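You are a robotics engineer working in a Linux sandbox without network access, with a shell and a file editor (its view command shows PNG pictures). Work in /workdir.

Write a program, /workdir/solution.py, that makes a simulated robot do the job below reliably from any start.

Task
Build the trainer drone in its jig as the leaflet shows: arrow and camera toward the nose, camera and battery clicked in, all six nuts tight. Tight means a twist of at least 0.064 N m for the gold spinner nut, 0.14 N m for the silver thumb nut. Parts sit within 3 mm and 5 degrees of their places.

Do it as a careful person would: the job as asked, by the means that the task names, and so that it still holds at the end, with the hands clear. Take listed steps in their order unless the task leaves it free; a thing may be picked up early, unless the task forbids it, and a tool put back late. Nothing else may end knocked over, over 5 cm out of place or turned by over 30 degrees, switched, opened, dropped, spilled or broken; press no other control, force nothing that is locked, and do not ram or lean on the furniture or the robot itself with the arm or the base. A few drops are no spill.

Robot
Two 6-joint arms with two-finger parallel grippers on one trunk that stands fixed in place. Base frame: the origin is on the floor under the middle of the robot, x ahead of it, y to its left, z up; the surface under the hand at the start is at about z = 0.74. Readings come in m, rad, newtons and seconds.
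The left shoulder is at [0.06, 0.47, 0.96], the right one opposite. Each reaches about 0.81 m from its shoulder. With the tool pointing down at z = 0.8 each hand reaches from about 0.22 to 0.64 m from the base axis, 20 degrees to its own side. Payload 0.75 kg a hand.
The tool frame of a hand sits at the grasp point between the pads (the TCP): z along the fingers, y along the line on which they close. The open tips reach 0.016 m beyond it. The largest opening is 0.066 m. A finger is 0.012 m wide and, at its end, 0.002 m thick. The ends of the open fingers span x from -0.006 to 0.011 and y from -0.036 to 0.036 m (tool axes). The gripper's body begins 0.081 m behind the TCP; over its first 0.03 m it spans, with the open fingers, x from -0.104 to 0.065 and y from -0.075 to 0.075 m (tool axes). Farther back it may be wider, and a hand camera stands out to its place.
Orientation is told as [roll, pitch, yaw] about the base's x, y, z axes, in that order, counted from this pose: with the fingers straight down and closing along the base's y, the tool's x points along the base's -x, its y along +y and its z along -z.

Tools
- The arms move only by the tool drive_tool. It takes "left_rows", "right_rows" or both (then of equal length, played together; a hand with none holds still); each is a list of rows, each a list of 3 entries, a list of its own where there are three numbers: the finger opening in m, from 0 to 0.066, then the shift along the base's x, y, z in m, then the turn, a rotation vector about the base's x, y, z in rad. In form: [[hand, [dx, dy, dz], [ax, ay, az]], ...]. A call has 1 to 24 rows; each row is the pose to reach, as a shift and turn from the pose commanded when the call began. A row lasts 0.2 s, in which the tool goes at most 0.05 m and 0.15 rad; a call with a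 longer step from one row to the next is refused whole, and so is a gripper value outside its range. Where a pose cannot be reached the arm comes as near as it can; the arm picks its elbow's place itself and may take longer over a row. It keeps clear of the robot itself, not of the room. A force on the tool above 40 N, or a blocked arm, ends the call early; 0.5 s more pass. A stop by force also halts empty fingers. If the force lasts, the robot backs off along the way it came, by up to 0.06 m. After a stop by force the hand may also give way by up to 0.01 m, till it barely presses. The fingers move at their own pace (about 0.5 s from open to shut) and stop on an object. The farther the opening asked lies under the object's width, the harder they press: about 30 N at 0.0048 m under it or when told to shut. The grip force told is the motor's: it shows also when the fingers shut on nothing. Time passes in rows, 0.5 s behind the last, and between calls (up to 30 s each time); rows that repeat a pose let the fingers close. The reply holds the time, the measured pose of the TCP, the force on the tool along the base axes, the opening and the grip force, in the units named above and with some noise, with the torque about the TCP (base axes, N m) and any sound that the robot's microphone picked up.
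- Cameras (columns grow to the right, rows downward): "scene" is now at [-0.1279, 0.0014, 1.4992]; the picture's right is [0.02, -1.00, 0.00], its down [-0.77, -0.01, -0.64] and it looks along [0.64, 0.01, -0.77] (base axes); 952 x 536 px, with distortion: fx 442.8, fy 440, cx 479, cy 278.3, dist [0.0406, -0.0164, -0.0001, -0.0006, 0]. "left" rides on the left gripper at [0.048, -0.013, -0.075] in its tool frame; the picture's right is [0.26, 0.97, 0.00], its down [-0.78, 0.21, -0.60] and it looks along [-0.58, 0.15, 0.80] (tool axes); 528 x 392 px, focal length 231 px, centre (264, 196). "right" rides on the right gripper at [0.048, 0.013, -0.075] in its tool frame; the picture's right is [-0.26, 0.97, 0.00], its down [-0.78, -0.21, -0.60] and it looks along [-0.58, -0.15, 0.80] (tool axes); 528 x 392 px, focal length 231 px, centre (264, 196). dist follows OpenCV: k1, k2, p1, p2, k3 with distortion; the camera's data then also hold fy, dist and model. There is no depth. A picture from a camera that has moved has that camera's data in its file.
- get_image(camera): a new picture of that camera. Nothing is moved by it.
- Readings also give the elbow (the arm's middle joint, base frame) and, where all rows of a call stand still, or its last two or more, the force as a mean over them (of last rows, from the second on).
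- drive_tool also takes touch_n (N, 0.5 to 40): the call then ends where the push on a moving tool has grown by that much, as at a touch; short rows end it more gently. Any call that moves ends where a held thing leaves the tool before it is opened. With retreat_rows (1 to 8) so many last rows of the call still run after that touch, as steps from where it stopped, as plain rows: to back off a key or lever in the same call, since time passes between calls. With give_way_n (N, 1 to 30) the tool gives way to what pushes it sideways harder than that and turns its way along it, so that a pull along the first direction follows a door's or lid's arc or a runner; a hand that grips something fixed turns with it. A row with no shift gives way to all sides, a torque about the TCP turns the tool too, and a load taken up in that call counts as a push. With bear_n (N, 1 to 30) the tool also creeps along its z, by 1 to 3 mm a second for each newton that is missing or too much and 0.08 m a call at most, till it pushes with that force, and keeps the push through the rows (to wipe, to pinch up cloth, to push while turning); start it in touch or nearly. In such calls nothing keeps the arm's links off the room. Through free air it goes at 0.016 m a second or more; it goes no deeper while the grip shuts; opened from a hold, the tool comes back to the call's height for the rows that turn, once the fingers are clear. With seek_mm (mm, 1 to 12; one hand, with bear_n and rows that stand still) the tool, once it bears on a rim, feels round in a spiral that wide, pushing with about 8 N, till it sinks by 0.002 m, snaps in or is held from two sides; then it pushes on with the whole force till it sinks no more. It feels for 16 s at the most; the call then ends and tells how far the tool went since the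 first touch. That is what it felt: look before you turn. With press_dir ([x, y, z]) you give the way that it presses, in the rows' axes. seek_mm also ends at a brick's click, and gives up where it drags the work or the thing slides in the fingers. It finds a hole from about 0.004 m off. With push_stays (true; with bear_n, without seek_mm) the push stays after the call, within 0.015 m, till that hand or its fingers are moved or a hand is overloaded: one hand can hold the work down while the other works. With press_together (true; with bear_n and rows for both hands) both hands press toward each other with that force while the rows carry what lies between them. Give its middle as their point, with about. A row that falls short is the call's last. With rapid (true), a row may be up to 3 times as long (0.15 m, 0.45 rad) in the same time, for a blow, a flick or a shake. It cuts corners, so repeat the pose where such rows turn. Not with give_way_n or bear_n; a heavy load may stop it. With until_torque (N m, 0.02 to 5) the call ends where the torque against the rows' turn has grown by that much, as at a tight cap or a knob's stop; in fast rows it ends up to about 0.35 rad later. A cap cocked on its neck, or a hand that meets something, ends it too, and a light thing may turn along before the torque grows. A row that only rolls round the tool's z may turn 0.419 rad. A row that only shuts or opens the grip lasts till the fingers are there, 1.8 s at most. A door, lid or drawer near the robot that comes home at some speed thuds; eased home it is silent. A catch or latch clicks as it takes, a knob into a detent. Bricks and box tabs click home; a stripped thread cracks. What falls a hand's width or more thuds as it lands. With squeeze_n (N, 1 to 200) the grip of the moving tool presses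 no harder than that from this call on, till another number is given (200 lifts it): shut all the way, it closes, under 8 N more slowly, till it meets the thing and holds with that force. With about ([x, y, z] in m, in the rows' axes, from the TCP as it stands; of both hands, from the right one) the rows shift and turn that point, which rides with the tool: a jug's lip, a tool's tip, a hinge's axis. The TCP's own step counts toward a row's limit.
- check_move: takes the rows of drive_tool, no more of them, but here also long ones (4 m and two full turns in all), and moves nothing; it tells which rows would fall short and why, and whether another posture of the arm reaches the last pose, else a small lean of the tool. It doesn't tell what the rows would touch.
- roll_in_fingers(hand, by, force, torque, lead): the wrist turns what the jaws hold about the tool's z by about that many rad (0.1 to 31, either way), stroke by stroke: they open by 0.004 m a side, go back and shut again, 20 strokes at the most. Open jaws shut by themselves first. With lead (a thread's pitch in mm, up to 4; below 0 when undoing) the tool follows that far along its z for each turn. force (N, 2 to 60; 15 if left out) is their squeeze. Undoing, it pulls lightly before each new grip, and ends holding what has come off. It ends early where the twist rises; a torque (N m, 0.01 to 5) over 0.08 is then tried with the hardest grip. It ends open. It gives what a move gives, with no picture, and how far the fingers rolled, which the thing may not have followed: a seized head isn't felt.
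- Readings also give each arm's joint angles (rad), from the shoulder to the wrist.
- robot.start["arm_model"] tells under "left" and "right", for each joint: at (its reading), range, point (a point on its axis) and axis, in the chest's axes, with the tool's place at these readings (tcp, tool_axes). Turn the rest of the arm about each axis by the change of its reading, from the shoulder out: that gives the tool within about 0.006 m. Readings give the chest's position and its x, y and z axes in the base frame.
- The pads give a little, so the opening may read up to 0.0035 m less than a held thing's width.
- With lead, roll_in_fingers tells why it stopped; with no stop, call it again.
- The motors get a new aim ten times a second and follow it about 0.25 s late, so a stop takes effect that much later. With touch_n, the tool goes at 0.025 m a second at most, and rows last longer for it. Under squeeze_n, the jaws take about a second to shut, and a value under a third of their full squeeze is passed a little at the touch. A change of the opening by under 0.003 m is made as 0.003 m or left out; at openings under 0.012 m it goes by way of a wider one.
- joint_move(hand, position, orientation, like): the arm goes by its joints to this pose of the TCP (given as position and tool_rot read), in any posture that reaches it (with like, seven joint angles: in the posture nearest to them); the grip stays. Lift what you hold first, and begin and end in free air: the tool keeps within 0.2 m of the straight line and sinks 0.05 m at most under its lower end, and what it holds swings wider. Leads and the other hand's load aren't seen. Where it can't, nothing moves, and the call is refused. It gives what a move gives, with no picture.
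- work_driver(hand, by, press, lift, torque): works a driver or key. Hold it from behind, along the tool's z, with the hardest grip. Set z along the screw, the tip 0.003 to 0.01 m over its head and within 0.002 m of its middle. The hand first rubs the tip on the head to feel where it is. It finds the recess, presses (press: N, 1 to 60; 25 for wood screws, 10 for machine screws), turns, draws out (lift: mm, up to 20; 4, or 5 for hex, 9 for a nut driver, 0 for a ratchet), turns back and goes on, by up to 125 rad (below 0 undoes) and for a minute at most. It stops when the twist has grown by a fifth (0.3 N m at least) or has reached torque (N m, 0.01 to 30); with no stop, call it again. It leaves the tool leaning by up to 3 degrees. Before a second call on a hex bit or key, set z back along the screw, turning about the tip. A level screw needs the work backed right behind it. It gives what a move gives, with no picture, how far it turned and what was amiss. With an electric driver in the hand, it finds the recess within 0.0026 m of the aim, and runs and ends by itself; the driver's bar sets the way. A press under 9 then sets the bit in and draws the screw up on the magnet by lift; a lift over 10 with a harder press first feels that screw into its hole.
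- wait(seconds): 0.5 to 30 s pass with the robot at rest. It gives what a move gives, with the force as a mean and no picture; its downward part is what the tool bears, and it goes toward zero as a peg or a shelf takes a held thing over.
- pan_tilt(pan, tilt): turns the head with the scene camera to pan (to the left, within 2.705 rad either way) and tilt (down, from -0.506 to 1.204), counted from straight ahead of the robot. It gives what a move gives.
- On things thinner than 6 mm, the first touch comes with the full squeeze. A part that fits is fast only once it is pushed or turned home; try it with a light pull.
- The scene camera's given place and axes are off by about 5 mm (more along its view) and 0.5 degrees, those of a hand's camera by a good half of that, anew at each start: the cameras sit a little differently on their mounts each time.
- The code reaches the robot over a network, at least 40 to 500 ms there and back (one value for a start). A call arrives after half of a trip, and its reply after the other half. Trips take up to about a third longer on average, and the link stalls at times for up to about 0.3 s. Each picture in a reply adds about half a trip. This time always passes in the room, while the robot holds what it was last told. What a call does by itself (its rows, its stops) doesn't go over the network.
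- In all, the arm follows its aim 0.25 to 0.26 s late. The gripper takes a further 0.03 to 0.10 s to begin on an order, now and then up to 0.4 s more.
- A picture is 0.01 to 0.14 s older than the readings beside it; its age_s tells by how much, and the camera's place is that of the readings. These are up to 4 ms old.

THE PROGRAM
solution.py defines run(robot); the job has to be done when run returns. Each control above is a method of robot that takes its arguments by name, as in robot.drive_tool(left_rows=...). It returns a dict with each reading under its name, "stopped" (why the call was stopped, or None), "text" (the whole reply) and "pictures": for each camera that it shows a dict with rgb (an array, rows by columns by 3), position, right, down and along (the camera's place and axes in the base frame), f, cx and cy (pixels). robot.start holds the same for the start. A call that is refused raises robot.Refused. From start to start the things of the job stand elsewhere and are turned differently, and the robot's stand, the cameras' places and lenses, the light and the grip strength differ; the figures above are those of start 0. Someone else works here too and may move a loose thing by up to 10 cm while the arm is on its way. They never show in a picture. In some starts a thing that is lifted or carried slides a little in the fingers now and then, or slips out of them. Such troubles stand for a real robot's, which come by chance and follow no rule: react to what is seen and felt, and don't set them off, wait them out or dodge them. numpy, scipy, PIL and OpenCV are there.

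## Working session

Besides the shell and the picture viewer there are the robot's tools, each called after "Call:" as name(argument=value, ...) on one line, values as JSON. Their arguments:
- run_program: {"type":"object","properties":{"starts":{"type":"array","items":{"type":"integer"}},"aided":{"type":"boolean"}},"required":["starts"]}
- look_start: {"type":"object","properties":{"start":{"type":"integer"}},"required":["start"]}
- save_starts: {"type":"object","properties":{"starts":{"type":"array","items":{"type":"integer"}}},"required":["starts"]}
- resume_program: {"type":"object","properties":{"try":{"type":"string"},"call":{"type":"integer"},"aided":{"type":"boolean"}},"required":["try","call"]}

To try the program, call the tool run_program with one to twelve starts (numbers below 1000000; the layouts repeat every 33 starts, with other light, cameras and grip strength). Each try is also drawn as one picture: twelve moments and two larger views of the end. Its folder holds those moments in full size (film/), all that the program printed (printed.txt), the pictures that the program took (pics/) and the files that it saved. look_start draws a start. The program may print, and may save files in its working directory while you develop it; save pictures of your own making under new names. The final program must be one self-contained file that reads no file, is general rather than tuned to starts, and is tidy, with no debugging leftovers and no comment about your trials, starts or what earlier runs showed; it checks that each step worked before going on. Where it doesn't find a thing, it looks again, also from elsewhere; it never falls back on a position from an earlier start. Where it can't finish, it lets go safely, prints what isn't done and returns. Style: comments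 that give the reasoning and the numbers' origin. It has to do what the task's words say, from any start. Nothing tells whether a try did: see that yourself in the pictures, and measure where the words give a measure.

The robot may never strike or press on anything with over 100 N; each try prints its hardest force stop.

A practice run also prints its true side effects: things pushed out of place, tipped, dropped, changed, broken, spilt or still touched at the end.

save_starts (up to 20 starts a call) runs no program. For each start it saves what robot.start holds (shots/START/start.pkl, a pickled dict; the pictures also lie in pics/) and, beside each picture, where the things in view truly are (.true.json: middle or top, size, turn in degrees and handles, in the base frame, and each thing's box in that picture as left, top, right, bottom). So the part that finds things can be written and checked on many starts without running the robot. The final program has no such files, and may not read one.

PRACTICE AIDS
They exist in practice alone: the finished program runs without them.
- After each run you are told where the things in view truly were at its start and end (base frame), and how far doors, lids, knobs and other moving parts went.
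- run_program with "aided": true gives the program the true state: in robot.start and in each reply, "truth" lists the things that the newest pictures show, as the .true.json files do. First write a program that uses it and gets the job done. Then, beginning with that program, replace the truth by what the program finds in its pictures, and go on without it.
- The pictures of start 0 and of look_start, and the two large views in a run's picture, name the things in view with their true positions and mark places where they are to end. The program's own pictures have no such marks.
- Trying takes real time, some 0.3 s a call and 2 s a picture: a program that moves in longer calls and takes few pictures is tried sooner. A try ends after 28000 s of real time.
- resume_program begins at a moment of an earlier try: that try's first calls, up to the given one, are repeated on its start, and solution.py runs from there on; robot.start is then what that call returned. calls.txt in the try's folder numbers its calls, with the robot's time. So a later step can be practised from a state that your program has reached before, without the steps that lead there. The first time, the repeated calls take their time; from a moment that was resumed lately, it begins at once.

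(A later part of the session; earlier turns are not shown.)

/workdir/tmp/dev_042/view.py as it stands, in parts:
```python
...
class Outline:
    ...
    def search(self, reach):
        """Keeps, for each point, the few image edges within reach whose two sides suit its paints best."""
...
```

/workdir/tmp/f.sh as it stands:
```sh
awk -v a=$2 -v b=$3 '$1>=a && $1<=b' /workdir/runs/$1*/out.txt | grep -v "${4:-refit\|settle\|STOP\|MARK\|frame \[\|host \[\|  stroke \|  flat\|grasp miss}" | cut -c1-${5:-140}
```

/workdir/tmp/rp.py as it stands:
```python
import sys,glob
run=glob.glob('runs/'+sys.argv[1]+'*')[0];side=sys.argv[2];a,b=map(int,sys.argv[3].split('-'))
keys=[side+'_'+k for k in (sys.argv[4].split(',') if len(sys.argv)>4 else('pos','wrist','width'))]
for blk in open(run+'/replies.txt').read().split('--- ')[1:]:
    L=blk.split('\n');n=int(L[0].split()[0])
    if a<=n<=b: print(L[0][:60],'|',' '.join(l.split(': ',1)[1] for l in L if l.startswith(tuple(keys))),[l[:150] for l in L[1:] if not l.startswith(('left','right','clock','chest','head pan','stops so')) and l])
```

```bash
cd /workdir; cat dev/parts.py
```

```text
from view import *
#--
# The kit as measured in the cameras' pictures, in mm. Each part's z runs up from its underside as it sits in the
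# drone, and x runs to the tail (for a motor arm: out to the motor).
TABLE = 0.74
STUD_X, MOTOR_X, SOCKET_X = 52.0, 123.5, -74.5
DECK, PLATE, BAR, TUBE, MOTOR, HUB = 24.0, 2.5, 5.0, 31.0, 25.0, 7.0
STUD_TOP, SHAFT_TOP = 54.0, 41.0


def hole(x, y, z0, z1, r, paint=BLACK):
    """A bore, drawn as a plug that just shows at both ends."""
    return rod(x, y, z0 - 0.02, z1 + 0.02, r, paint, sides=12)


def fence(x, y, long_x, long_y, thick, z0, z1, bevel, paint):
    """Four walls round a pocket of half sizes x and y."""
    half = [wall(x, x + thick, long_x, z0, z1, bevel, paint)] + spun([wall(y, y + thick, long_y, z0, z1, bevel, paint)], 90)
    return half + spun(half, 180)


def jig_solids():
    def tab(inner, half, mid, degrees):
        return spun([wall(inner, inner + 3.8, half, DECK, DECK + 6, 2, ORANGE, mid)], degrees)

    solids = [box(-112, 112, -112, 112, 0, 8, BEIGE), box(-92.4, 68.3, -32.4, 32.4, 8, DECK, GREY)]
    solids += tab(64.6, 14, 0, 0) + tab(88.2, 14, 0, 180)
    for s in (-1, 1):
        solids += [rod(-83.1, s * 83.1, 8, DECK + PLATE, 12.5, RED), rod(83.1, s * 83.1, 8, DECK + PLATE, 12.5, SLATE)]
        solids += tab(28.45, 7.8, s * 67.7, s * 90) + tab(28.45, 7.8, -s * 52.9, s * 90)
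    return solids


def bottom_solids():
    solids = [box(-88, 64, -28, 28, 0, PLATE, CARBON)]
    solids += [rod(x, 0, PLATE, STUD_TOP, 2.4, STEEL, sides=12) for x in (-STUD_X, STUD_X)]
    for degrees in (45, 135, 225, 315):
        solids += spun([rod(r, 0, PLATE, 7.0, 2.0, STEEL, sides=8) for r in (17.1, 31.1)], degrees)
    return solids + moved(fence(9.4, 11.5, 8.9, 8.4, 2.8, PLATE, 8.0, 1.0, YELLOW), pose(None, (SOCKET_X * MM, 0, 0)))


def arm_solids(sleeve, ring):
    motor = [rod(0, 0, 0, BAR, 15.1, CARBON), rod(0, 0, BAR, 6.5, 15.2, ring), rod(0, 0, 6.5, 22, 13.45, BLACK),
             rod(0, 0, 22, 24.3, 13.25, ring), rod(0, 0, 24.3, 24.32, 11.2, COPPER), rod(0, 0, 24.3, MOTOR, 5.5, SILVER, sides=12),
             rod(0, 0, MOTOR, 39.5, 2.4, STEEL, sides=12), rod(0, 0, 39.5, SHAFT_TOP, 2.4, STEEL, 1.2, 12)]
    motor += [spoke for degrees in (0, 60, 120) for spoke in spun([box(-11, 11, -1.27, 1.27, 24.3, 24.35, SILVER)], degrees)]
    return ([box(10.5, MOTOR_X - 8, -6.9, 6.9, 0, BAR, CARBON), box(52.8, 97.2, -6.4, 6.4, BAR, 11.4, sleeve)]
            + [hole(x, 0, 0, BAR, 2.3, UNKNOWN) for x in (17.1, 31.1)]
            + [box(x - 1.4, x + 1.4, -7.1, 7.1, 0, 11.7, SLATE) for x in (60, 89.9)] + moved(motor, pose(None, (MOTOR_X * MM, 0, 0))))


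def clamp_solids():
    solids = [box(-61, 61, -24, 24, 0, 2, CLAMP)]
    for s in (-1, 1):
        solids += [rod(s * STUD_X, 0, 2, TUBE, 5.7, RED), hole(s * STUD_X, 0, 0, TUBE, 2.8)]
        solids += [rod(s * 15.25, y, 2, 11.5, 1.2, STEEL, sides=6) for y in (-15.25, 15.25)]
    return solids


def camera_solids():
    lens = moved([rod(0, 0, 8.7, 17.8, 6.7, BLACK)], pose(rot_y(-math.pi / 2), (0, 0, 16.4 * MM)))
    screws = moved([hole(0, 0, -10.6, 10.6, 1.7, UNKNOWN)], pose(rot_x(math.pi / 2), (0, 0, 16.4 * MM)))
    return [box(-8.7, 8.7, -10.6, 10.6, 0, 26.7, YELLOW)] + lens + screws


def board_solids():
    solids = [box(-18.55, 18.55, -18.55, 18.55, 2.9, 14.4, GREEN), box(-8.4, 8.4, -8.4, 8.4, 14.4, 15.7, BLACK),
              box(12.3, 18.6, -4, 4, 14.4, 16.2, WHITE), box(0.4, 7.6, -2.35, 2.35, 15.7, 15.75, WHITE),
              prism([(-8.6, 0), (0.4, -6.3), (0.4, 6.3)], 15.7, 15.75, WHITE)]
    for s in (-1, 1):
        solids.append(box(-6, 6, s * 12, s * 18, 14.4, 16.4, CREAM))
        for y in (-15.25, 15.25):
            solids += [rod(s * 15.25, y, 0, 16.3, 3.7, BLUE, sides=12), hole(s * 15.25, y, 0, 16.3, 1.5)]
    return solids


def tray_solids():
    return ([box(-63, 63, -22, 22, 0, PLATE, CARBON), box(-4.2, 4.2, -6.1, 6.1, PLATE, PLATE + 0.3, YELLOW)]
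            + [hole(x, 0, 0, PLATE, 3.0, UNKNOWN) for x in (-STUD_X, STUD_X)]
            + fence(36.5, 18, 14.4, 20, 3.1, PLATE, 10, 1.1, TEAL))


def battery_solids():
    return [box(-35.3, 35.3, -17, 17, 0, 31.3, GREY), box(-27.8, 27.8, -12.7, 12.7, 31, 32, ORANGE),
            box(-30, 30, -17.5, 17.5, 9.6, 24.7, ORANGE)]


def thumb_solids():
    return [rod(0, 0, 0, 3, 6, SILVER), rod(0, 0, 3, 13, 9.6, SILVER), hole(0, 0, 0, 13, 2.5)]


def spinner_solids():
    profile = [(0, 6.9), (10, 6.9), (13.4, 5.9), (18.4, 3.0), (19.8, 0.8)]
    return ([rod(0, 0, z0, z1, r0, GOLD, r1, 16) for (z0, r0), (z1, r1) in zip(profile, profile[1:])]
            + [hole(0, 0, 0, 1, 2.5)])


def propeller_solids(paint, hand):
    # Sections of a blade: its radius, then y and z of the low edge and of the high edge.
    sections = [(6, -4.2, 1.9, 4.5, 6.1), (14, -5.9, 1.3, 7.9, 6.6), (24, -8.1, 1.4, 11.3, 6.7),
                (34, -8.0, 2.1, 11.4, 6.7), (46, -7.1, 3.1, 8.8, 6.0), (56, -5.8, 4.0, 4.9, 5.6), (63.5, -2.0, 4.8, -1.3, 4.8)]
    blade = []
    for (x0, a0, za0, b0, zb0), (x1, a1, za1, b1, zb1) in zip(sections, sections[1:]):
        ring = np.array([(x0, a0, za0), (x1, a1, za1), (x1, b1, zb1), (x0, b0, zb0)])[::hand] * (1, hand, 1)
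        blade.append(loft(ring - (0, 0, 0.3), ring + (0, 0, 0.3), paint))
    return [rod(0, 0, 0, HUB, 6.3, paint), hole(0, 0, 0, HUB, 2.55, UNKNOWN)] + blade + spun(blade, 120) + spun(blade, 240)


def rack_solids():
    half = [box(28, 40, -121, 121, 0, 10, WOOD), box(-28, 28, 112, 121, 0, 6, WOOD)]
    return half + spun(half, 180)


def peg_board_solids():
    return [box(-84, 84, -84, 84, 0, 6, WOOD)] + [peg for x in (-67, 67) for y in (-67, 67) for peg in (
        rod(x, y, 6, 20, 4.5, WOOD, sides=12), rod(x, y, 20, 25, 2, STEEL, sides=6))]


def leaflet_solids():
    """An A3 sheet on a board that leans back."""
    low, high = ([(x, -210, z), (x + 3, -210, z), (x + 3, 210, z), (x, 210, z)] for x, z in ((0, 0), (142, 265)))
    return [loft(low, high, PAPER)]


UPRIGHT = [np.eye(3)]
ON_SIDE = [rot_x(math.pi / 2), rot_x(-math.pi / 2)]
ON_END = [rot_y(math.pi / 2), rot_y(-math.pi / 2)]
UPTURNED = [rot_x(math.pi)]


def across(axis, x, y, z, width, cost=0.0):
    """A place to grip: the fingers close on a point along an axis of the part (0, 1, 2)."""
    return [(np.array([x, y, z]) * MM, np.eye(3)[axis] * s, width * MM, cost) for s in (-1, 1)]


def round_about(x, z, width, cost=0.0, ways=24):
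    """Places to grip an upright cylinder, from all sides."""
    return [(np.array([x, 0, z]) * MM, rot_z(2 * math.pi * k / ways)[0], width * MM, cost) for k in range(ways)]


# A hold that costs this much or more is too uncertain for fitting a part, but will do to bring it nearer.
ROUGH = 2.0


def askew(holds, degrees, width):
    """The same holds with the fingers turned about the part's z, where the reach allows no square grip."""
    return [(centre, rot_z(math.radians(degrees) * s) @ axis, width * MM, ROUGH + degrees / 45)
            for centre, axis, _, _ in holds for s in (-1, 1)]


BOARD_HOLDS = across(1, 0, 0, 8.5, 37.1) + across(0, 0, 0, 8.5, 37.1, 0.1)
BOARD_HOLDS += askew(BOARD_HOLDS, 15, 43) + askew(BOARD_HOLDS, 30, 50) + askew(BOARD_HOLDS[:2], 45, 50.5)
TRAY_HOLDS = [hold for x in (-13, 0, 13) for z in (4.0, 6.5) for hold in across(1, x, 0, z, 44, abs(x) / 100 + z / 40)]
TRAY_HOLDS += askew(across(1, -6, 0, 6.5, 44) + across(1, 6, 0, 6.5, 44), 25, 56)
ARM_HOLDS = (across(1, 62, 0, 6.5, 13.9) + across(1, 84, 0, 6.5, 13.9, 0.1) + round_about(MOTOR_X, 15, 27, 1.4))

# A spinner nut that lies at the end of the reach is pinched between its rim and its tip, whichever way it points.
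SPINNER_HOLDS = round_about(0, 6.5, 13.8) + [(np.array([-2 * s, 0, 9.2]) * MM, k * rot_y(s * angle) @ UP, 20 * MM, ROUGH + angle / 2)
                                             for angle in (0.18, 0.55, 0.92) for s in (-1, 1) for k in (-1, 1)]


class Kind:
    """A sort of part.

    key: the paint by which it is spotted. fold: how often it repeats round its z (0: it is round).
    rests: how it usually lies; falls: how else it may lie after a fall. slants: it may lie on other things.
    sure: the share of its outline that a true sighting shows at the least. holds: where it can be gripped.
    """

    def __init__(self, name, solids, key, fold=1, rests=UPRIGHT, falls=(), slants=False, sure=0.54, holds=()):
        self.name, self.shape, self.key, self.fold, self.slants = name, Shape(solids), key, fold, slants
        self.rests, self.falls, self.sure, self.holds = list(rests), list(falls), sure, holds
        if fold != 1:
            self.shape.middle[:2] = 0
            self.shape.radius = norm(np.vstack([self.shape.a, self.shape.b]) - self.shape.middle).max()

    def resting(self, R, xy=(0, 0)):
        """Its pose when it lies on the table, turned by R, with its middle over xy."""
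        corners = np.vstack([self.shape.a, self.shape.b]) @ R.T
        return pose(R, (*(xy - (R @ self.shape.middle)[:2]), TABLE - corners[:, 2].min()))

    def levelled(self, T):
        """The nearest pose to T in which it lies flat in one of its ways, and by how much T is tilted from that."""
        ups = [T[:3, :3] @ R[2] for R in self.rests + self.falls]
        if not self.fold:
            ups = [T[:3, 2], unit(UP - T[2, 2] * T[:3, 2])]
        up = max(ups, key=lambda up: up[2])
        tilt = math.acos(min(1.0, up[2]))
        return turned(T, rot(unit(np.cross(up, UP)) * tilt), apply(T, self.shape.middle)), tilt


JIG = Kind('jig', jig_solids(), RED)
RACK = Kind('rack', rack_solids(), WOOD, 2, sure=0.44)
PEG_BOARD = Kind('peg board', peg_board_solids(), WOOD, 4, sure=0.48)
LEAFLET = Kind('leaflet', leaflet_solids(), PAPER)
BOTTOM = Kind('bottom plate', bottom_solids(), YELLOW, falls=ON_SIDE, slants=True, sure=0.5,
              holds=round_about(-STUD_X, 36, 4.8) + round_about(STUD_X, 36, 4.8, 0.2))
RED_ARM = Kind('red motor arm', arm_solids(RED, CRIMSON), RED, falls=ON_SIDE, sure=0.45, holds=ARM_HOLDS)
GREY_ARM = Kind('grey motor arm', arm_solids(SLATE, SILVER), SLATE, falls=ON_SIDE, holds=ARM_HOLDS)
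CLAMP_PLATE = Kind('clamp plate', clamp_solids(), RED, 2, falls=ON_SIDE, slants=True,
                   holds=round_about(-STUD_X, 18, 11.4) + round_about(STUD_X, 18, 11.4))
CAMERA = Kind('camera', camera_solids(), YELLOW, rests=ON_SIDE + UPRIGHT, falls=ON_END + UPTURNED,
              holds=across(1, 0, 0, 17, 21.2) + across(0, -4.55, 0, 16.4, 26.5, 0.3) + across(2, 0, 0, 13.35, 26.7))
BOARD = Kind('autopilot board', board_solids(), BLUE, falls=ON_SIDE + ON_END + UPTURNED, holds=BOARD_HOLDS)
TRAY = Kind('battery plate', tray_solids(), TEAL, 2, falls=UPTURNED, slants=True, holds=TRAY_HOLDS)
THUMB_NUT = Kind('thumb nut', thumb_solids(), SILVER, 0, falls=ON_SIDE[:1], sure=0.62,
                 holds=round_about(0, 8, 19.6) + round_about(0, 11, 19.6, 0.6))
BATTERY = Kind('battery', battery_solids(), ORANGE, 2, falls=ON_SIDE[:1] + UPTURNED,
               holds=[hold for x in (-15, 0, 15) for hold in across(1, x, 0, 19, 34.5, abs(x) / 40)] + across(2, 0, 0, 16, 32))
BLUE_PROP = Kind('blue propeller', propeller_solids(BLUE, 1), BLUE, 3, slants=True, sure=0.65)
WHITE_PROP = Kind('white propeller', propeller_solids(WHITE, -1), WHITE, 3, slants=True, sure=0.68)
SPINNER = Kind('spinner nut', spinner_solids(), GOLD, 0, rests=ON_SIDE[:1] + UPRIGHT, sure=0.55,
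               holds=SPINNER_HOLDS)
# In the order in which they are looked for: a large or vivid part explains away what might pass for a plainer one.
KIT = {BOTTOM: 1, CLAMP_PLATE: 1, TRAY: 1, BLUE_PROP: 2, WHITE_PROP: 2, BATTERY: 1, RED_ARM: 2, GREY_ARM: 2,
       BOARD: 1, CAMERA: 1, SPINNER: 4, THUMB_NUT: 2}
PROPS, ARMS, CLICKING = (BLUE_PROP, WHITE_PROP), (RED_ARM, GREY_ARM), (CAMERA, BATTERY)
# A propeller spins freely on its shaft, so a hand has to keep off all of its disc.
DISC = Shape([rod(0, 0, 0, 6.7, 64, UNKNOWN)])
# How far above its seat a nut stands when it is slid on and its thread is about to take.
THREAD = {THUMB_NUT: 5.5 * MM, SPINNER: 5.0 * MM}
# How each kind goes in: the part that locates it (None: the nearest motor), how far above its seat (a nut: above its
# thread) it first meets pins or walls, under what height it is surely past their ends, the points on it that meet
# them, and the height at which those show (mm).
STUDS = [(-STUD_X, 0), (STUD_X, 0)]
for kinds, host, entry, inside, mates, top in (
        ([JIG], None, 0, 0, [(0, 0)], 0), ([BOTTOM], JIG, 6, 3, [(-88, 0), (64, 0)], PLATE), (ARMS, BOTTOM, 4.5, 2.3, [(17.1, 0), (31.1, 0)], BAR),
        ([CLAMP_PLATE], BOTTOM, 46, 42, STUDS, TUBE), ([CAMERA], BOTTOM, 5.5, 3.5, [(0, 0)], 26.7),
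        ([BOARD], CLAMP_PLATE, 9.5, 5.5, [(15.25, 15.25), (-15.25, -15.25)], 16.3), ([TRAY], BOTTOM, 15, 11, STUDS, PLATE),
        ([THUMB_NUT], BOTTOM, 6.5, 2.8, [(0, 0)], 13), ([BATTERY], TRAY, 7.5, 5, [(0, 0)], 32),
        (PROPS, None, 16, 11.5, [(0, 0)], HUB), ([SPINNER], None, 4.0, 1.3, [(0, 0)], 19.8)):
    for kind in kinds:
        kind.host, kind.entry, kind.inside = host, entry * MM, inside * MM
        kind.mates = np.array([(x, y, 0) for x, y in mates]) * MM
        kind.marks = kind.mates + top * MM * UP
```

```bash
cd /workdir; bash tmp/f.sh 042_start124 675 765 'refit\|settle\|STOP\|MARK\|host \[\|  flat\|grasp miss\|slid' 130; python tmp/rp.py 042_start124 left 686-694;  python tmp/rp.py 042_start124 left 710-716
```

```text
 675 peck [0. 0.] [-1.  -0.1 10.8] [ 1.  -1.4  6.4] 3.72
 677 peck [0.25 0.25] [-1.   0.7  2.2] [ 0.9 -0.3  2.2] -0.48
 678 in hand [0.4 -0.1 -0.9 | -0.0 0.1 -0.1] 0.79 17.60
 678 frame [0.7 1.2 -0.2 | -0.4 0.2 -0.2] 0.42 4003.13
 678 seen 1 [ 1.  -0.6  2.8]
 679 down [0.6 -0.9 1.1 | -0.3 -0.2 0.1]
 681 stroke left 112.00 lean -12.00  pad 13.27
 684 frame [0.8 -0.2 0.4 | 0.2 0.5 -0.1] 0.51 5693.28
 684    match 0.62 0.69
 684 nut 5.23 -> [-0.6 -0.2  5.6] ([0.453, 0.0], 0.811, 68.0, 0)
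 688 frame [0.8 -0.3 0.6 | 0.3 0.5 0.0] 0.42 10977.93
 688    match 0.61 0.71
 688 nut 5.59 -> [-0.4 -0.3  4.9] ([0.453, 0.0], 0.811, 68.0, 0)
 689   stroke 10 [-1.2 -0.5  1. ] [ 1.6  1.6 -0.8] 18.20 10.40 tz -0.00 0.10 -0.10
 691 TROUBLE the left hand was stopped: stopped in row 5 (left hand): the force on the tool passed its limit at 40 N (the readings
 697 bear 12 [505.566   0.311 822.352] [-1.4  2.6 16.6]
 697 frame raised -0.60
 698 bear 1 [505.015   0.802 822.777] [-0.3  1.3  7.9]
 699 stroke left 112.00 lean -12.00  pad 13.27
 701 frame [-0.4 0.0 -0.6 | -0.3 0.1 0.2] 0.50 5792.53
 701    match 0.56 0.70
 701 nut 4.43 -> [-0.6 -0.6  4.6] ([0.452, 0.001], 0.81, -40.0, 0)
 705 frame [-0.1 0.3 0.2 | -0.1 0.1 0.1] 0.43 10976.20
 705    match 0.60 0.66
 705 nut 4.63 -> [-0.6 -0.3  5.2] ([0.452, 0.001], 0.81, -40.0, 0)
 706   stroke 10 [-0.8 -1.6 -1. ] [ 2.   0.7 -1.8] 19.40 8.10 tz 0.01 0.02 -0.01
 708   stroke 10 [ 0.6 -1.3 -0.2] [ 1.9  0.3 -2.5] 18.20 8.80 tz 0.02 0.03 -0.01
 710   stroke 10 [ 0.2 -0.9 -0.2] [ 2.1  1.2 -1.5] 18.20 9.40 tz 0.03 0.06 -0.03
 712   stroke 10 [ 0.6 -0.5  0.1] [ 1.9  0.3 -0.8] 19.40 8.70 tz 0.02 0.02 0.01
 714 TROUBLE the left hand was stopped: stopped in row 5 (left hand): the force on the tool passed its limit at 40 N (the readings
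 717 stroke left 112.00 lean -12.00  pad 13.27
 719 frame [-0.2 0.2 -0.2 | -0.0 0.2 -0.1] 0.50 5732.92
 719    match 0.58 0.71
 719 nut 4.00 -> [-0.7 -0.1  4.3] ([0.453, 0.0], 0.809, -107.0, 0)
 723 frame [-0.2 -0.1 0.3 | 0.3 0.2 -0.1] 0.43 10815.17
 723    match 0.60 0.69
 723 nut 4.32 -> [-0.6  0.3  4.3] ([0.452, 0.0], 0.809, -107.0, 0)
 724 TROUBLE the left hand was stopped: stopped in row 6 (left hand): the force on the tool passed its limit at 40 N (the readings
 730 bear 12 [506.204  -0.417 822.447] [ 4.8 -3.9 16.2]
 730 frame raised -0.52
 731 bear 1 [505.13    0.352 822.799] [ 1.2 -0.8  7.4]
 732 stroke left 112.00 lean -12.00  pad 13.27
 734 frame [-0.2 0.1 -0.1 | -0.3 0.1 0.1] 0.51 5642.67
 734    match 0.59 0.73
 734 nut 4.04 -> [-0.5 -0.2  4.3] ([0.452, 0.0], 0.809, -109.0, 0)
 738 frame [0.0 0.2 0.2 | -0.0 0.1 0.0] 0.43 10870.43
 738    match 0.58 0.69
 738 nut 4.27 -> [-0.7 -0.   4.4] ([0.452, 0.0], 0.809, -109.0, 0)
 739   stroke 10 [-0.6 -0.9 -0.9] [ 1.7  1.5 -1.2] 18.20 8.70 tz 0.03 0.03 0.00
 741   stroke 10 [ 0.1  0.5 -0.2] [ 2.   1.7 -2.6] 19.10 9.10 tz 0.04 0.01 0.02
 742 TROUBLE the left hand was stopped: stopped in row 5 (left hand): the force on the tool passed its limit at 40 N (the readings
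 745 stroke left 112.00 lean -12.00  pad 13.27
 747 frame [1.2 -0.5 1.1 | 0.3 0.7 -0.1] 0.48 5597.41
 747    match 0.59 0.70
 747 nut 3.89 -> [-0.8  0.3  4. ] ([0.453, 0.0], 0.809, 32.0, 0)
 751 frame [1.0 -0.7 1.0 | 0.5 0.5 0.1] 0.41 11069.99
 751    match 0.62 0.73
 751 nut 4.03 -> [-0.7  0.   2.9] ([0.453, 0.0], 0.809, 32.0, 0)
 752   stroke 10 [0.2 0.  0.6] [0.6 0.4 0.6] 18.20 7.80 tz 0.03 -0.01 0.04
 754   stroke 10 [-1.  -0.7  0.3] [ 1.2  3.  -4.5] 18.70 7.70 tz 0.19 -0.03 0.23
 755 TROUBLE the left hand was stopped: stopped in row 1 (left hand): the force on the tool passed its limit at 40 N (the readings
 757 TROUBLE the left hand was stopped: stopped in row 4 (left hand): the force on the tool passed its limit at 40 N (the readings
 760 stroke left 48.00 lean -44.00 firm pad 9.13
 763 frame [-0.3 0.2 0.4 | -0.2 0.1 -0.3] 0.51 4825.63
 763    match 0.69 0.82
 763 nut 2.42 -> [-0.5 -0.4  3. ] ([0.452, 0.001], 0.808, 167.0, 0)
687 drive_tool {} | [0.4498, -0.0103, 0.8363] [-8.9, 13.6, 1.5] 0.0295 []
689 drive_tool {'squeeze_n': 10, 'until_torque': 0.8} | [0.4516, -0.0069, 0.8316] [-20.5, 22.2, -0.4] 0.0182 []
690 drive_tool {} | [0.4512, -0.0108, 0.8357] [-2.5, 3.4, 2.8] 0.0281 []
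691 drive_tool {'squeeze_n': 10, 'until_torque': 0.8} | [0.4503, -0.0089, 0.8302] [3.8, -5.7, 0.3] 0.0194 ['stopped in row 5 (left hand): the force on the tool passed its limit at 40 N (the readings are from after the stop); the commanded pose is now the mea']
692 drive_tool {} | [0.4492, -0.0076, 0.8292] [5.9, -8.2, -0.9] 0.0315 []
693 drive_tool {} | [0.4399, 0.0033, 0.8745] [10.5, -13.8, -3.9] 0.0315 []
694 drive_tool {} | [0.4398, 0.0032, 0.8749] [10.5, -12.9, -4.6] 0.0315 []
710 drive_tool {'squeeze_n': 10, 'until_torque': 0.8} | [0.451, -0.0066, 0.8305] [-22.4, 26.1, -0.9] 0.0182 []
711 drive_tool {} | [0.4504, -0.0097, 0.8352] [-19.5, 30.9, -0.7] 0.0281 []
712 drive_tool {'squeeze_n': 10, 'until_torque': 0.8} | [0.4507, -0.0075, 0.8313] [-23.1, 26.7, 0.9] 0.0194 []
713 drive_tool {} | [0.4502, -0.0091, 0.8341] [-16.5, 24.3, -0.1] 0.0284 []
714 drive_tool {'squeeze_n': 10, 'until_torque': 0.8} | [0.4493, -0.0088, 0.8287] [-6.5, 11.0, -0.6] 0.0182 ['stopped in row 5 (left hand): the force on the tool passed its limit at 40 N (the readings are from after the stop); the commanded pose is now the mea']
715 drive_tool {} | [0.4496, -0.0091, 0.8328] [-17.9, 25.4, -1.7] 0.0302 []
716 drive_tool {} | [0.4429, -0.0005, 0.879] [21.5, -30.4, -0.7] 0.0302 []
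```

```bash
cd /workdir; cat dev/arm.py; python - <<'E'
import glob,re
for d in sorted(glob.glob('runs/04[12]_*')):
    blks=open(d+'/replies.txt').read().split('--- ')[1:]
    for b in blks:
        if 'limit at 40' in b:
            L=b.split('\n');side='left' if '(left hand)' in b else 'right'
            print(d[5:],L[0][:50],side,re.search(r'row \d+',b).group(),[l.split(': ')[1] for l in L if l.startswith((side+'_joint',side+'_pos'))])
E
```

```text
from parts import *
#--
# Both arms, from robot.start["arm_model"]: waist, shoulder, elbow, forearm roll, wrist pitch, wrist roll.
SHOULDER = {'left': np.array([0.0598, 0.47, 0.96]), 'right': np.array([0.0598, -0.47, 0.96])}
MIRROR = {'left': -1, 'right': 1}
UPPER_ARM, CRANK, FOREARM, WRIST = math.hypot(0.3, 0.06), math.atan2(0.06, 0.3), 0.3, 0.2
# The joints' ranges, less a margin for their offsets and slack. The elbow and the wrist also keep a bend, as
# near a straight joint a small step of the tool is a large one for the arm.
LOWEST = np.array([-1.2, -0.9, 0.58, -2.0, 0.25, -2.95])
HIGHEST = np.array([1.9, 1.19, 2.6, 2.0, 2.1, 2.95])
# No aim goes beyond these: the robot would give up on it, and the commanded pose would be lost.
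STOPS = LOWEST - (0.02, 0.1, 0.16, 0.1, 0.1, 0.1), HIGHEST + (0.1, 0.026, 0.1, 0.1, 0.1, 0.1)
DOWN = np.diag([-1.0, 1.0, -1.0])
WIDEST = 0.066


def forward(side, q):
    s = MIRROR[side]
    upper = rot_z(s * q[0]) @ rot_y(q[1])
    fore = upper @ rot_y(q[2])
    R = fore @ rot_z(s * q[3]) @ rot_y(q[4]) @ rot_z(s * q[5])
    return pose(R, SHOULDER[side] + upper @ (0.06, 0, 0.3) + fore[:, 2] * FOREARM + R[:, 2] * WRIST)


def inverse(side, T):
    """The joint angles for one tool pose or a stack of them. Out of reach, the elbow comes out straight."""
    s, R = MIRROR[side], T[..., :3, :3]
    w = T[..., :3, 3] - R[..., 2] * WRIST - SHOULDER[side]
    d = np.clip(norm(w), 0.05, UPPER_ARM + FOREARM - 1e-9)
    waist = np.arctan2(w[..., 1], w[..., 0])
    shoulder = (np.arctan2(norm(w[..., :2]), w[..., 2]) - CRANK
                - np.arccos((UPPER_ARM ** 2 + d ** 2 - FOREARM ** 2) / (2 * UPPER_ARM * d)))
    elbow = CRANK + np.arccos((d ** 2 - UPPER_ARM ** 2 - FOREARM ** 2) / (2 * UPPER_ARM * FOREARM))
    ca, sa, cb, sb = (f(a)[..., None] for a in (waist, shoulder + elbow) for f in (np.cos, np.sin))
    out, y = ca * R[..., 0, :] + sa * R[..., 1, :], ca * R[..., 1, :] - sa * R[..., 0, :]
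    x, z = cb * out - sb * R[..., 2, :], sb * out + cb * R[..., 2, :]
    return np.stack([s * waist, shoulder, elbow, s * np.arctan2(y[..., 2], x[..., 2]),
                     np.arccos(np.clip(z[..., 2], -1, 1)), s * np.arctan2(z[..., 1], -z[..., 0])], -1)


def tool_turn(heading, lean):
    """The tool leaning from straight down toward a heading, with its camera on the low side."""
    return rot_z(heading) @ rot_y(-lean) @ DOWN


# A finger in sections along the tool's z: z, then its x and its y (from the inner face of the tip), in mm.
FINGER_SECTIONS = np.array([(16, -1.75, 8.19, 0, 1.17), (-28, -18.1, 16.8, 4.53, 20.6), (-42, -23.3, 19.8, 6.0, 25.5),
                            (-62, -31, 22, 8.0, 27.5), (-82, -22, 21, 9.0, 28)])


def finger_solids(width):
    rings = [[(x0, y0, z), (x1, y0, z), (x1, y1, z), (x0, y1, z)] for z, x0, x1, y0, y1 in FINGER_SECTIONS]
    one = [loft(low, high, FINGER) for high, low in zip(rings, rings[1:])]
    one += moved([rod(0, 0, 7, 26, 9.5, FINGER, sides=12)], pose(rot_x(-math.pi / 2), (17.5 * MM, 0, -52 * MM)))
    one = moved(one, pose(None, (0, width / 2, 0)))
    return one + [(low[::-1] * (1, -1, 1), high[::-1] * (1, -1, 1), paint, smooth) for low, high, paint, smooth in one]
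041_start112 147 drive_tool {'squeeze_n': 200} right row 1 ['[0.2992, -0.4236, 0.7597]', '[-0.272, 0.431, 0.0, 2.421, 0.874, 0.791, -2.784]']
041_start112 162 drive_tool {'squeeze_n': 200} right row 1 ['[0.2982, -0.4244, 0.7596]', '[-0.272, 0.428, 0.0, 2.423, 0.866, 0.789, -2.779]']
041_start112 1631 drive_tool {} left row 7 ['[0.4212, 0.0416, 0.8197]', '[0.572, 0.911, 0.0, 1.237, 1.077, 1.208, 1.131]']
042_start124 691 drive_tool {'squeeze_n': 10, 'until_torque': 0 left row 5 ['[0.4503, -0.0089, 0.8302]', '[0.955, 1.052, 0.0, 0.63, -0.216, 1.321, 1.035]']
042_start124 714 drive_tool {'squeeze_n': 10, 'until_torque': 0 left row 5 ['[0.4493, -0.0088, 0.8287]', '[0.956, 1.044, 0.0, 0.653, -0.22, 1.304, 1.033]']
042_start124 724 drive_tool {'squeeze_n': 10, 'until_torque': 0 left row 6 ['[0.4492, -0.0088, 0.8318]', '[0.956, 1.035, 0.0, 0.658, -0.218, 1.302, 1.004]']
042_start124 742 drive_tool {} left row 5 ['[0.4485, -0.0077, 0.8372]', '[0.846, 1.012, 0.0, 0.677, 0.133, 1.295, -1.03]']
042_start124 755 drive_tool {} left row 1 ['[0.4483, -0.0051, 0.8279]', '[0.841, 1.056, 0.0, 0.621, 0.14, 1.342, -1.082]']
042_start124 757 drive_tool {} left row 4 ['[0.4418, -0.0032, 0.8342]', '[0.846, 1.023, 0.0, 0.663, 0.141, 1.346, -1.087]']
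042_start126 2429 drive_tool {} left row 5 ['[0.5749, -0.0237, 0.8274]', '[0.874, 1.119, 0.0, 0.698, -0.653, 0.705, 0.944]']
042_start126 2455 drive_tool {} left row 5 ['[0.5756, -0.0235, 0.8272]', '[0.876, 1.121, 0.0, 0.7, -0.663, 0.703, 0.951]']
042_start126 2491 drive_tool {} right row 5 ['[0.4173, -0.0149, 0.8222]', '[0.876, 0.925, 0.0, 0.89, 0.087, 1.267, -0.885]']
042_start127 710 drive_tool {} left row 8 ['[0.5865, 0.0101, 0.8459]', '[0.749, 1.173, 0.0, 0.407, -0.126, 1.042, -2.88]']
042_start128 2215 drive_tool {} right row 5 ['[0.5939, -0.142, 0.8199]', '[0.466, 1.011, 0.0, 0.77, 0.3, 1.143, -0.792]']
042_start129 2374 drive_tool {} right row 5 ['[0.5862, -0.0424, 0.8102]', '[0.534, 1.117, 0.0, 0.712, 0.677, 0.922, -1.225]']
042_start130 346 drive_tool {} right row 6 ['[0.3707, 0.013, 0.7887]', '[0.716, 1.056, 0.0, 1.035, 1.005, 1.269, 1.216]']
042_start132 2185 drive_tool {} left row 4 ['[0.5847, 0.0408, 0.818]', '[0.841, 1.114, 0.0, 0.703, -0.702, 0.946, 1.232]']
```

```bash
cd /workdir; for s in 126 128 129 132; do echo == $s; grep -E "draw|true up|TROUBLE|stroke (left|right)|frame raised" runs/042_start$s/out.txt | awk '$1>2050' | cut -c1-120 | tail -42; done
```

```text
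== 126
2057 stroke right 48.00 lean -8.00 firm pad 7.17
2252 stroke right 88.00 lean 0.00  pad 6.50
2334 stroke right 48.00 lean 0.00 firm pad 6.50
2418 true up -3.64 
2418 stroke left 56.00 lean -44.00  pad 10.63
2429 TROUBLE the left hand was stopped: stopped in row 5 (left hand): the force on the tool passed its limit at 40 N (th
2438 frame raised 0.02
2444 true up -3.27 
2444 stroke left 56.00 lean -44.00  pad 9.13
2455 TROUBLE the left hand was stopped: stopped in row 5 (left hand): the force on the tool passed its limit at 40 N (th
2465 true up -0.79 
2471 true up 1.42 
2477 true up -2.62 
2477 stroke right 100.00 lean -4.00  pad 6.84
2489   draw 5.00 [-0.942 -0.985  0.061]
2490   draw 8.00 [-1.755 -1.756  0.636]
2491 TROUBLE the right hand was stopped: stopped in row 5 (right hand): the force on the tool passed its limit at 40 N (
2497 frame raised -0.04
2503 true up -1.38 
2509 true up 2.55 
2509 stroke right 88.00 lean 0.00  pad 6.50
2517   draw 5.00 [-0.697  1.24  -0.167]
2518   draw 8.00 [-1.683  1.152  0.256]
2519   draw 11.00 [-2.089  1.468  0.171]
2520   draw 14.00 [-2.587  2.388 -0.114]
2527 true up 0.34 
2532 frame raised 0.10
== 128
2110 stroke right 48.00 lean 0.00 firm pad 6.50
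2180 true up -5.23 
2180 stroke left 52.00 lean -40.00  pad 10.51
2188   draw 5.00 [-2.171  1.637  0.213]
2189   draw 8.00 [-3.38   3.151  0.204]
2190   draw 11.00 [-5.708  5.182  0.328]
2197 true up 1.94 
2206 true up -3.96 
2206 stroke right 60.00 lean -20.00  pad 8.03
2214   draw 5.00 [ 1.537  1.438 -0.32 ]
2215 TROUBLE the right hand was stopped: stopped in row 5 (right hand): the force on the tool passed its limit at 40 N (
2221 frame raised 0.30
2227 true up -3.05 
2227 stroke right 72.00 lean -28.00  pad 8.50
2238   draw 5.00 [ 2.463  1.68  -0.099]
2239   draw 8.00 [ 3.724  2.975 -0.052]
2246 true up 2.10 
2255 true up -0.95 
2264 true up 0.32 
2269 frame raised 0.30
== 129
2057 TROUBLE the spinner nut gives way 
2063 frame raised 0.92
2065 stroke left 48.00 lean 0.00 firm pad 6.50
2193 stroke right 80.00 lean 0.00  pad 6.50
2274 stroke right 48.00 lean 0.00 firm pad 6.50
2337 true up -1.80 
2346 true up -4.01 
2346 stroke right 52.00 lean -44.00  pad 9.13
2358   draw 5.00 [ 2.399  2.456 -0.091]
2359   draw 8.00 [ 4.522  4.838 -0.127]
2366 true up 3.09 
2366 stroke right 80.00 lean -44.00  pad 9.13
2374 TROUBLE the right hand was stopped: stopped in row 5 (right hand): the force on the tool passed its limit at 40 N (
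2383 frame raised 1.02
2392 true up 3.13 
2401 true up -5.36 
2401 stroke left 48.00 lean 8.00  pad 7.17
2409   draw 5.00 [-0.807 -0.9   -0.196]
2410   draw 8.00 [-0.918 -1.101 -0.194]
2411   draw 11.00 [-1.309 -1.504 -0.274]
2412   draw 14.00 [-1.732 -2.111 -0.773]
2413   draw 17.00 [-2.42  -2.619 -0.849]
2414   draw 20.00 [-3.119 -3.519 -1.145]
2415   draw 23.00 [-3.923 -4.522 -1.444]
2422 true up -1.60 
2431 true up -2.39 
2439 frame raised 1.04
== 132
2091 TROUBLE the right hand was stopped: stopped in row 19 (right hand): the held thing left the tool; the commanded pos
2092 TROUBLE the left hand was stopped: stopped in row 1 (right hand): the held thing left the tool; the commanded pose 
2096 stroke right 48.00 lean 0.00 firm pad 6.50
2138 TROUBLE the spinner nut gives way 
2139 TROUBLE the left hand was stopped: stopped in row 3 (right hand): the held thing left the tool; the commanded pose 
2143 stroke right 48.00 lean 0.00 firm pad 6.50
2176 true up -2.53 
2176 stroke left 88.00 lean -44.00  pad 9.13
2184   draw 5.00 [-1.434  2.052  0.177]
2185 TROUBLE the left hand was stopped: stopped in row 4 (left hand): the force on the tool passed its limit at 40 N (th
2194 frame raised -0.33
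2203 true up -1.78 
2212 true up 0.54 
2221 true up 0.76 
2230 true up 4.85 
2230 stroke right 60.00 lean 36.00  pad 10.37
2238   draw 5.00 [-0.99   0.797 -0.175]
2239   draw 8.00 [-1.555  1.676 -0.141]
2240   draw 11.00 [-2.382  2.376 -0.42 ]
2241   draw 14.00 [-2.91   3.088 -0.529]
2242   draw 17.00 [-3.615  4.1   -0.339]
2249 true up 1.10 
2254 frame raised -0.50
```

```bash
cd /workdir; cat tmp/pc.py; python tmp/pc.py 041 042; sed -n '/def engage/,/def insert/p' tmp/dev_041/fitter.py; sed -n '/^class Search/,/^class Fitter/p' tmp/dev_041/fitter.py
```

```text
import glob,re,collections,sys
for batch in sys.argv[1:]:
    R=collections.defaultdict(list)
    for d in sorted(glob.glob(f'/workdir/runs/{batch}*')):
        kind=None;n=0
        for l in open(d+'/out.txt'):
            m=re.match(r'\s*(\d+) move (.*?) (left|right)',l)
            if m: kind=m[2].replace('red ','').replace('grey ','').replace('blue ','').replace('white ','');n=0
            if re.match(r'\s*\d+ peck',l): n+=1
            if 'probed' in l: n-=1
            if 'MARK engaged' in l: R[kind].append(n)
            if 'does not go in' in l: R[kind].append(99)
    print(batch)
    for k,v in R.items(): print('  ',k,' '.join(map(str,sorted(v))).replace('99','X'))
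041
   bottom plate 1 1 1 1 1 1 1 1 1 2 2 5
   motor arm 1 1 1 1 1 1 1 1 1 1 1 1 1 1 1 1 1 1 1 1 1 1 1 1 2 2 2 2 2 2 2 3 3 4 4 4 4 5 5 5 5 5 5 6 6 8
   clamp plate 1 1 1 1 1 1 1 2 3 3 9
   camera 1 1 1 1 1 2 3 4 4 7 13 X
   autopilot board 1 1 1 1 1 1 1 1 2 7 X
   battery plate 1 1 1 1 1 1 1 2 3 3
   thumb nut 1 1 1 1 1 1 2 2 2 2 3 3 3 3 3 3 5 6 6 X
   battery 1 1 1 1 1 1 1 2 4
   propeller 1 1 1 1 1 1 1 1 1 1 1 1 1 1 1 1 1 1 1 1 1 2 2 2 2 2 3 3 3 4 4 5 5 5 6 7
   spinner nut 1 1 1 1 1 1 1 1 2 2 2 2 3 3 5 5 6 8 19 20 X X X
042
   bottom plate 1 1 1 1 1 1 1 1 1 2 2 6
   motor arm 1 1 1 1 1 1 1 1 1 1 1 1 1 1 1 1 1 1 1 1 1 2 2 2 2 2 2 2 2 2 2 2 2 3 3 3 3 3 3 4 5 6 6 7 11 12 13 21 23 X X X X
   clamp plate 1 1 1 1 1 1 1 1 5 5 6 15
   camera 1 1 1 2 2 4 6 12 15 18 22 24 X X X X X
   autopilot board 1 1 1 1 1 1 1 2 3 6 6 7
   battery plate 1 1 1 1 1 2 2 2 2 6 9 12 X X
   thumb nut 1 1 1 1 1 1 1 1 1 1 1 1 1 2 2 2 2 2 2 3 4 23 X X X X X X X
   battery 1 1 1 1 1 1 1 2 4
   propeller 1 1 1 1 1 1 1 1 1 1 1 1 1 1 1 1 1 1 1 1 1 1 2 2 2 2 2 2 2 2 3 3 6 7 16 18 X
   spinner nut 1 1 1 1 1 1 1 1 1 1 1 1 1 1 1 1 1 2 2 2 2 2 2 2 2 2 2 3 3 3 3 4 10 10 X
    def engage(self, hand, seat):
        """Pecks with the load until it goes onto its pins or between its walls. Returns the seat as the hand sees it.

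        Each peck is aimed some 9 mm past the first touch, so that the soft arm presses with a few newtons if blocked.
        """
        load, search, error = hand.load, Search(), np.eye(4)
        kind, host = load.kind, self.host(load.kind, seat)

        def tool(height, aside=0):
            return shifted(error @ seat, height * UP + aside) @ inv(load.T)

        def offset():
            return apply(hand.T @ load.T, kind.mates) - apply(error @ seat, kind.mates)

        self.travel(hand, tool(kind.entry + 0.015))
        error = self.sight(hand, host, error)
        self.easiest(hand, [(seat, 0)])
        hand.go(tool(kind.entry + 0.004), 0.05)
        error = self.sight(hand, host, error)
        for attempt in range(24):
            aside = search.aim()
            above, below = tool(kind.entry + 0.004, aside), tool(max(kind.entry - 0.009, -0.003), aside)
            hand.follow(np.vstack([hand.line(above, 0.04), hand.line(below, 0.03, above)]), free=False)
            log('peck', attempt, aside[:2] * 1e3, offset().ravel().round(4) * 1e3)  #D
            if offset()[:, 2].max() < kind.inside or attempt % 4 == 3:
                error = self.sight(hand, host, error)
                log('seen', offset().ravel().round(4) * 1e3)  #D
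                # A nut also gets that low by sliding off the side of its stud.
                if offset()[:, 2].max() < kind.inside and (kind.fold or norm(offset()[0, :2]) < (1.7 + 0.1 * attempt) * MM):
                    return error @ seat
            search.rule_out(aside, offset().mean(0))
        raise Trouble(f'the {kind.name} does not go in')

    def insert(self, hand, seat):
class Search:
    """Where a hole may yet be, given that the pictures place it to a millimetre and that it was not under past tries."""

    def __init__(self):
        steps = np.arange(-16, 17) * 0.25 * MM
        self.places = np.stack(np.meshgrid(steps, steps), -1)
        self.odds = (1 + (norm(self.places) / (1.5 * MM)) ** 2) ** -2.5

    def aim(self):
        # The hand lands within about 0.7 mm of its aim.
        return np.r_[self.places.reshape(-1, 2)[cv2.GaussianBlur(self.odds, (0, 0), 3).argmax()], 0]

    def rule_out(self, aim, end):
        """A blocked tip slides from about its aim to where it ends, and the hole was not on that way."""
        for place, share in ((aim, 0.55), ((aim + end) / 2, 0.45), (end, 0.55)):
            self.odds = self.odds * (1 - share * np.exp(-(norm(self.places - place[:2]) / MM) ** 4))


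class Fitter(Worker):
```

```bash
cd /workdir; f(){ bash tmp/f.sh $1 $2 $3 'refit\|settle\|STOP\|MARK\|  flat\|grasp miss\|frame \[\|inspect\|closed' 125; }; f 042_start121 255 375 | grep -v "slid" | cut -c2- | head -80
```

```text
257 in hand [1.2 0.0 -0.1 | -0.2 -0.1 -0.4] 0.46 13.20
260 in hand [1.1 -0.0 -0.1 | -0.4 0.1 -0.2] 0.50 13.20
261 set down [1.5 -1.0 -1.1 | -0.3 -0.3 -0.2]
270 move red motor arm left 1.60 True [505.1 52.0 766.2 | -0.1 0.1 134.7] hold [123.5   0.   15. ] lean 18.21
278 in hand [1.3 -0.2 0.2 | -0.5 -0.3 1.0] 0.67 26.80
280 in hand [1.2 -0.2 0.3 | -0.5 -0.4 1.0] 0.64 26.80
280 host [0.3 -0.5 -0.3 | 0.2 -0.0 0.4] 0.59 965.31
282 in hand [1.2 -0.2 0.4 | -0.5 -0.4 1.0] 0.63 26.80
282 host [0.4 -0.9 -0.4 | 0.2 -0.1 0.2] 0.56 992.35
284 peck [0. 0.] [ 0.8 -0.5  8.1] [ 1.2 -1.5  3.6  1.2 -1.5  3.4] inf
286 peck [-0.25  0.25] [-0.8  0.7  4. ] [ 1.3 -1.5  2.9  1.3 -1.5  2.8] inf
288 peck [-0.25  0.  ] [-2.4  1.2  5.7] [ 0.5 -0.8  2.6  0.5 -0.7  2.6] inf
290 peck [0.25 0.5 ] [-0.9  0.9  5. ] [ 2.1 -0.9  3.1  2.1 -0.9  3. ] inf
291 in hand [1.0 -0.4 0.4 | 0.2 0.0 2.2] 0.55 26.80
291 host [0.7 -0.9 -0.3 | 0.2 -0.2 0.2] 0.50 962.82
291 seen 3 [ 1.3 -1.8  6.2  1.4 -1.7  5.7]
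293 peck [0.5  0.75] [1.4 0.5 9.3] [ 2.6 -1.2  3.1  2.6 -1.2  3. ] inf
295 peck [0.25 0.75] [ 1.4  0.  11.4] [ 2.5 -2.1  3.8  2.5 -2.1  3.6] inf
297 peck [0.25 1.  ] [ 1.  -0.9 12.3] [ 1.1 -1.4  2.9  1.1 -1.3  2.8] inf
299 peck [0.25 1.  ] [0.1 2.6 4.9] [2.4 0.1 2.9 2.4 0.1 2.8] inf
300 in hand [0.1 -0.2 -0.2 | 0.4 1.1 1.0] 0.55 26.80
300 host [0.6 -1.0 -0.1 | 0.1 -0.2 -0.0] 0.49 915.31
300 seen 7 [ 2.4 -0.7  5.9  2.5 -0.6  5.3]
302 peck [-0.75 -0.5 ] [-1.1  0.7  6.5] [ 0.  -1.5  2.5  0.  -1.5  2.4] inf
304 peck [0.25 1.  ] [-0.3  0.8 11.1] [ 0.4 -1.5  2.   0.5 -1.4  1.9] inf
305 in hand [0.1 -0.0 -0.2 | -0.1 0.1 0.1] 0.61 26.80
305 host [0.5 -0.9 -0.2 | 0.1 -0.1 0.1] 0.49 886.07
305 seen 9 [ 0.1 -1.8  2.5  0.2 -1.7  2.3]
307 peck [-1.5  -0.75] [-1.6 -1.5  6.6] [-0.2 -2.7  2.9 -0.3 -2.8  2.8] inf
309 peck [0.5  1.25] [ 1.1 -0.2 11.6] [ 2.3 -0.4  3.5  2.3 -0.4  3.3] inf
310 in hand [0.2 -0.1 -0.2 | -0.6 2.0 0.8] 0.58 26.80
310 host [0.5 -0.8 -0.2 | 0.1 -0.1 0.2] 0.49 911.19
310 seen 11 [ 2.1 -1.5  6.6  2.3 -1.4  6.1]
312 peck [0.5  1.25] [0.4 2.8 8.2] [ 2.4 -0.   3.1  2.3 -0.   3. ] inf
314 peck [-1.5 -0.5] [-0.7 -1.4 11.4] [ 0.5 -3.   3.5  0.5 -3.   3.4] inf
316 peck [0.25 1.25] [0.1 3.9 4.2] [1.7 1.1 3.1 1.7 1.1 3.1] inf
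318 peck [0. 1.] [-1.9  0.2  5.7] [ 0.4 -1.   2.7  0.4 -1.   2.6] inf
319 in hand [-0.2 -0.2 0.2 | -0.2 1.3 1.4] 0.45 26.80
319 host [0.5 -0.8 -0.2 | 0.1 -0.1 0.2] 0.51 909.46
319 seen 15 [-0.2 -1.7  5.8 -0.  -1.5  5.3]
321 peck [0.25 1.25] [ 1.   1.8 12.6] [1.3 0.8 2.9 1.2 0.7 2.8] inf
323 peck [-0.25  1.25] [-0.3  0.4  6.3] [ 1.6 -1.3  3.3  1.6 -1.3  3.2] inf
325 peck [-0.75  1.75] [-0.1  0.6 13.1] [-0.   1.5  2.3 -0.   1.5  2.3] inf
326 in hand [0.3 -0.0 -0.1 | -0.3 2.4 1.0] 0.57 26.40
326 host [0.5 -0.8 -0.2 | 0.1 -0.1 0.1] 0.50 913.30
326 seen 18 [-0.5  0.1  5.8 -0.3  0.3  5.3]
328 peck [-1.  2.] [-1.3  2.5  8.1] [1.2 0.1 3.3 1.2 0.1 3.2] inf
329 in hand [-0.2 0.1 0.2 | 0.0 1.6 1.2] 0.44 26.40
329 host [0.3 -0.5 -0.2 | 0.1 -0.1 0.3] 0.52 941.96
329 seen 19 [ 0.7 -1.1  6.2  0.9 -1.   5.7]
331 peck [-2.25 -0.5 ] [-2.3 -0.1  8.7] [-0.8 -0.9  2.8 -0.8 -1.   2.8] inf
333 peck [-1.  2.] [1.1 2.8 9.3] [1.5 0.9 2.9 1.5 0.9 2.8] inf
335 peck [-1.  2.] [-1.7  1.4  8.3] [-0.7 -0.4  2.3 -0.6 -0.3  2.3] inf
337 peck [-2.75 -1.25] [-4.4 -0.4  4.9] [-1.4 -4.1  3.2 -1.4 -4.   3. ] inf
338 in hand [0.2 -0.1 -0.2 | -0.2 2.6 1.2] 0.57 26.40
338 host [0.1 -0.6 -0.2 | 0.1 -0.1 0.3] 0.54 904.28
338 seen 23 [-1.4 -5.6  6.4 -1.1 -5.3  5.9]
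338 TROUBLE the red motor arm does not go in 
342 in hand [0.3 -0.1 -0.3 | 0.2 2.5 1.5] 0.62 26.40
343 set down [2.5 -1.2 0.8 | -0.0 0.1 -0.1]
350 move red motor arm left 1.54 True [505.1 52.0 766.2 | -0.1 0.1 134.7] hold [123.5   0.   15. ] lean 11.83
358 in hand [-0.7 -0.3 -0.5 | 0.2 -0.2 -0.4] 0.63 26.40
361 in hand [-0.7 -0.3 -0.5 | 0.2 0.1 -0.0] 0.60 26.40
361 host [0.7 -0.8 -0.2 | 0.1 -0.1 -0.3] 0.54 898.25
363 in hand [-0.7 -0.3 -0.4 | 0.2 0.1 -0.1] 0.59 26.40
363 host [0.9 -1.0 -0.3 | 0.1 -0.1 -0.4] 0.53 830.23
365 peck [0. 0.] [-0.8  1.1  6. ] [ 0.4 -0.9  2.2  0.4 -0.9  2.1] inf
366 in hand [-0.6 -0.2 -0.7 | 0.2 -1.8 -0.6] 0.54 26.40
366 host [0.9 -0.8 -0.2 | 0.0 -0.1 -0.1] 0.53 810.28
366 seen 0 [ 1.7 -0.7  6.3  1.8 -0.7  5.6]
368 peck [-0.25 -0.25] [ 0.3 -0.2  9.6] [-0.4 -1.3  1.4 -0.4 -1.2  1.4] inf
369 in hand [-0.4 0.1 0.5 | 0.4 -3.6 -0.3] 0.61 26.40
369 host [0.6 -0.5 -0.2 | 0.0 -0.1 -0.1] 0.53 833.22
369 seen 1 [ 1.3 -0.5  4.8  1.3 -0.5  4.2]
371 peck [-0.5  -0.25] [-0.9 -0.2  7.7] [-0.7 -0.5  0.  -0.6 -0.5  0. ] inf
372 in hand [-0.4 0.2 0.5 | 0.3 -3.4 -0.4] 0.64 26.40
372 host [0.8 -0.8 -0.0 | -0.0 -0.0 -0.1] 0.48 764.94
372 seen 2 [-0.6  0.1 -1.2 -0.6  0.1 -1.1]
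372 down [0.5 0.4 -1.4 | 0.1 -0.5 -0.1]
```

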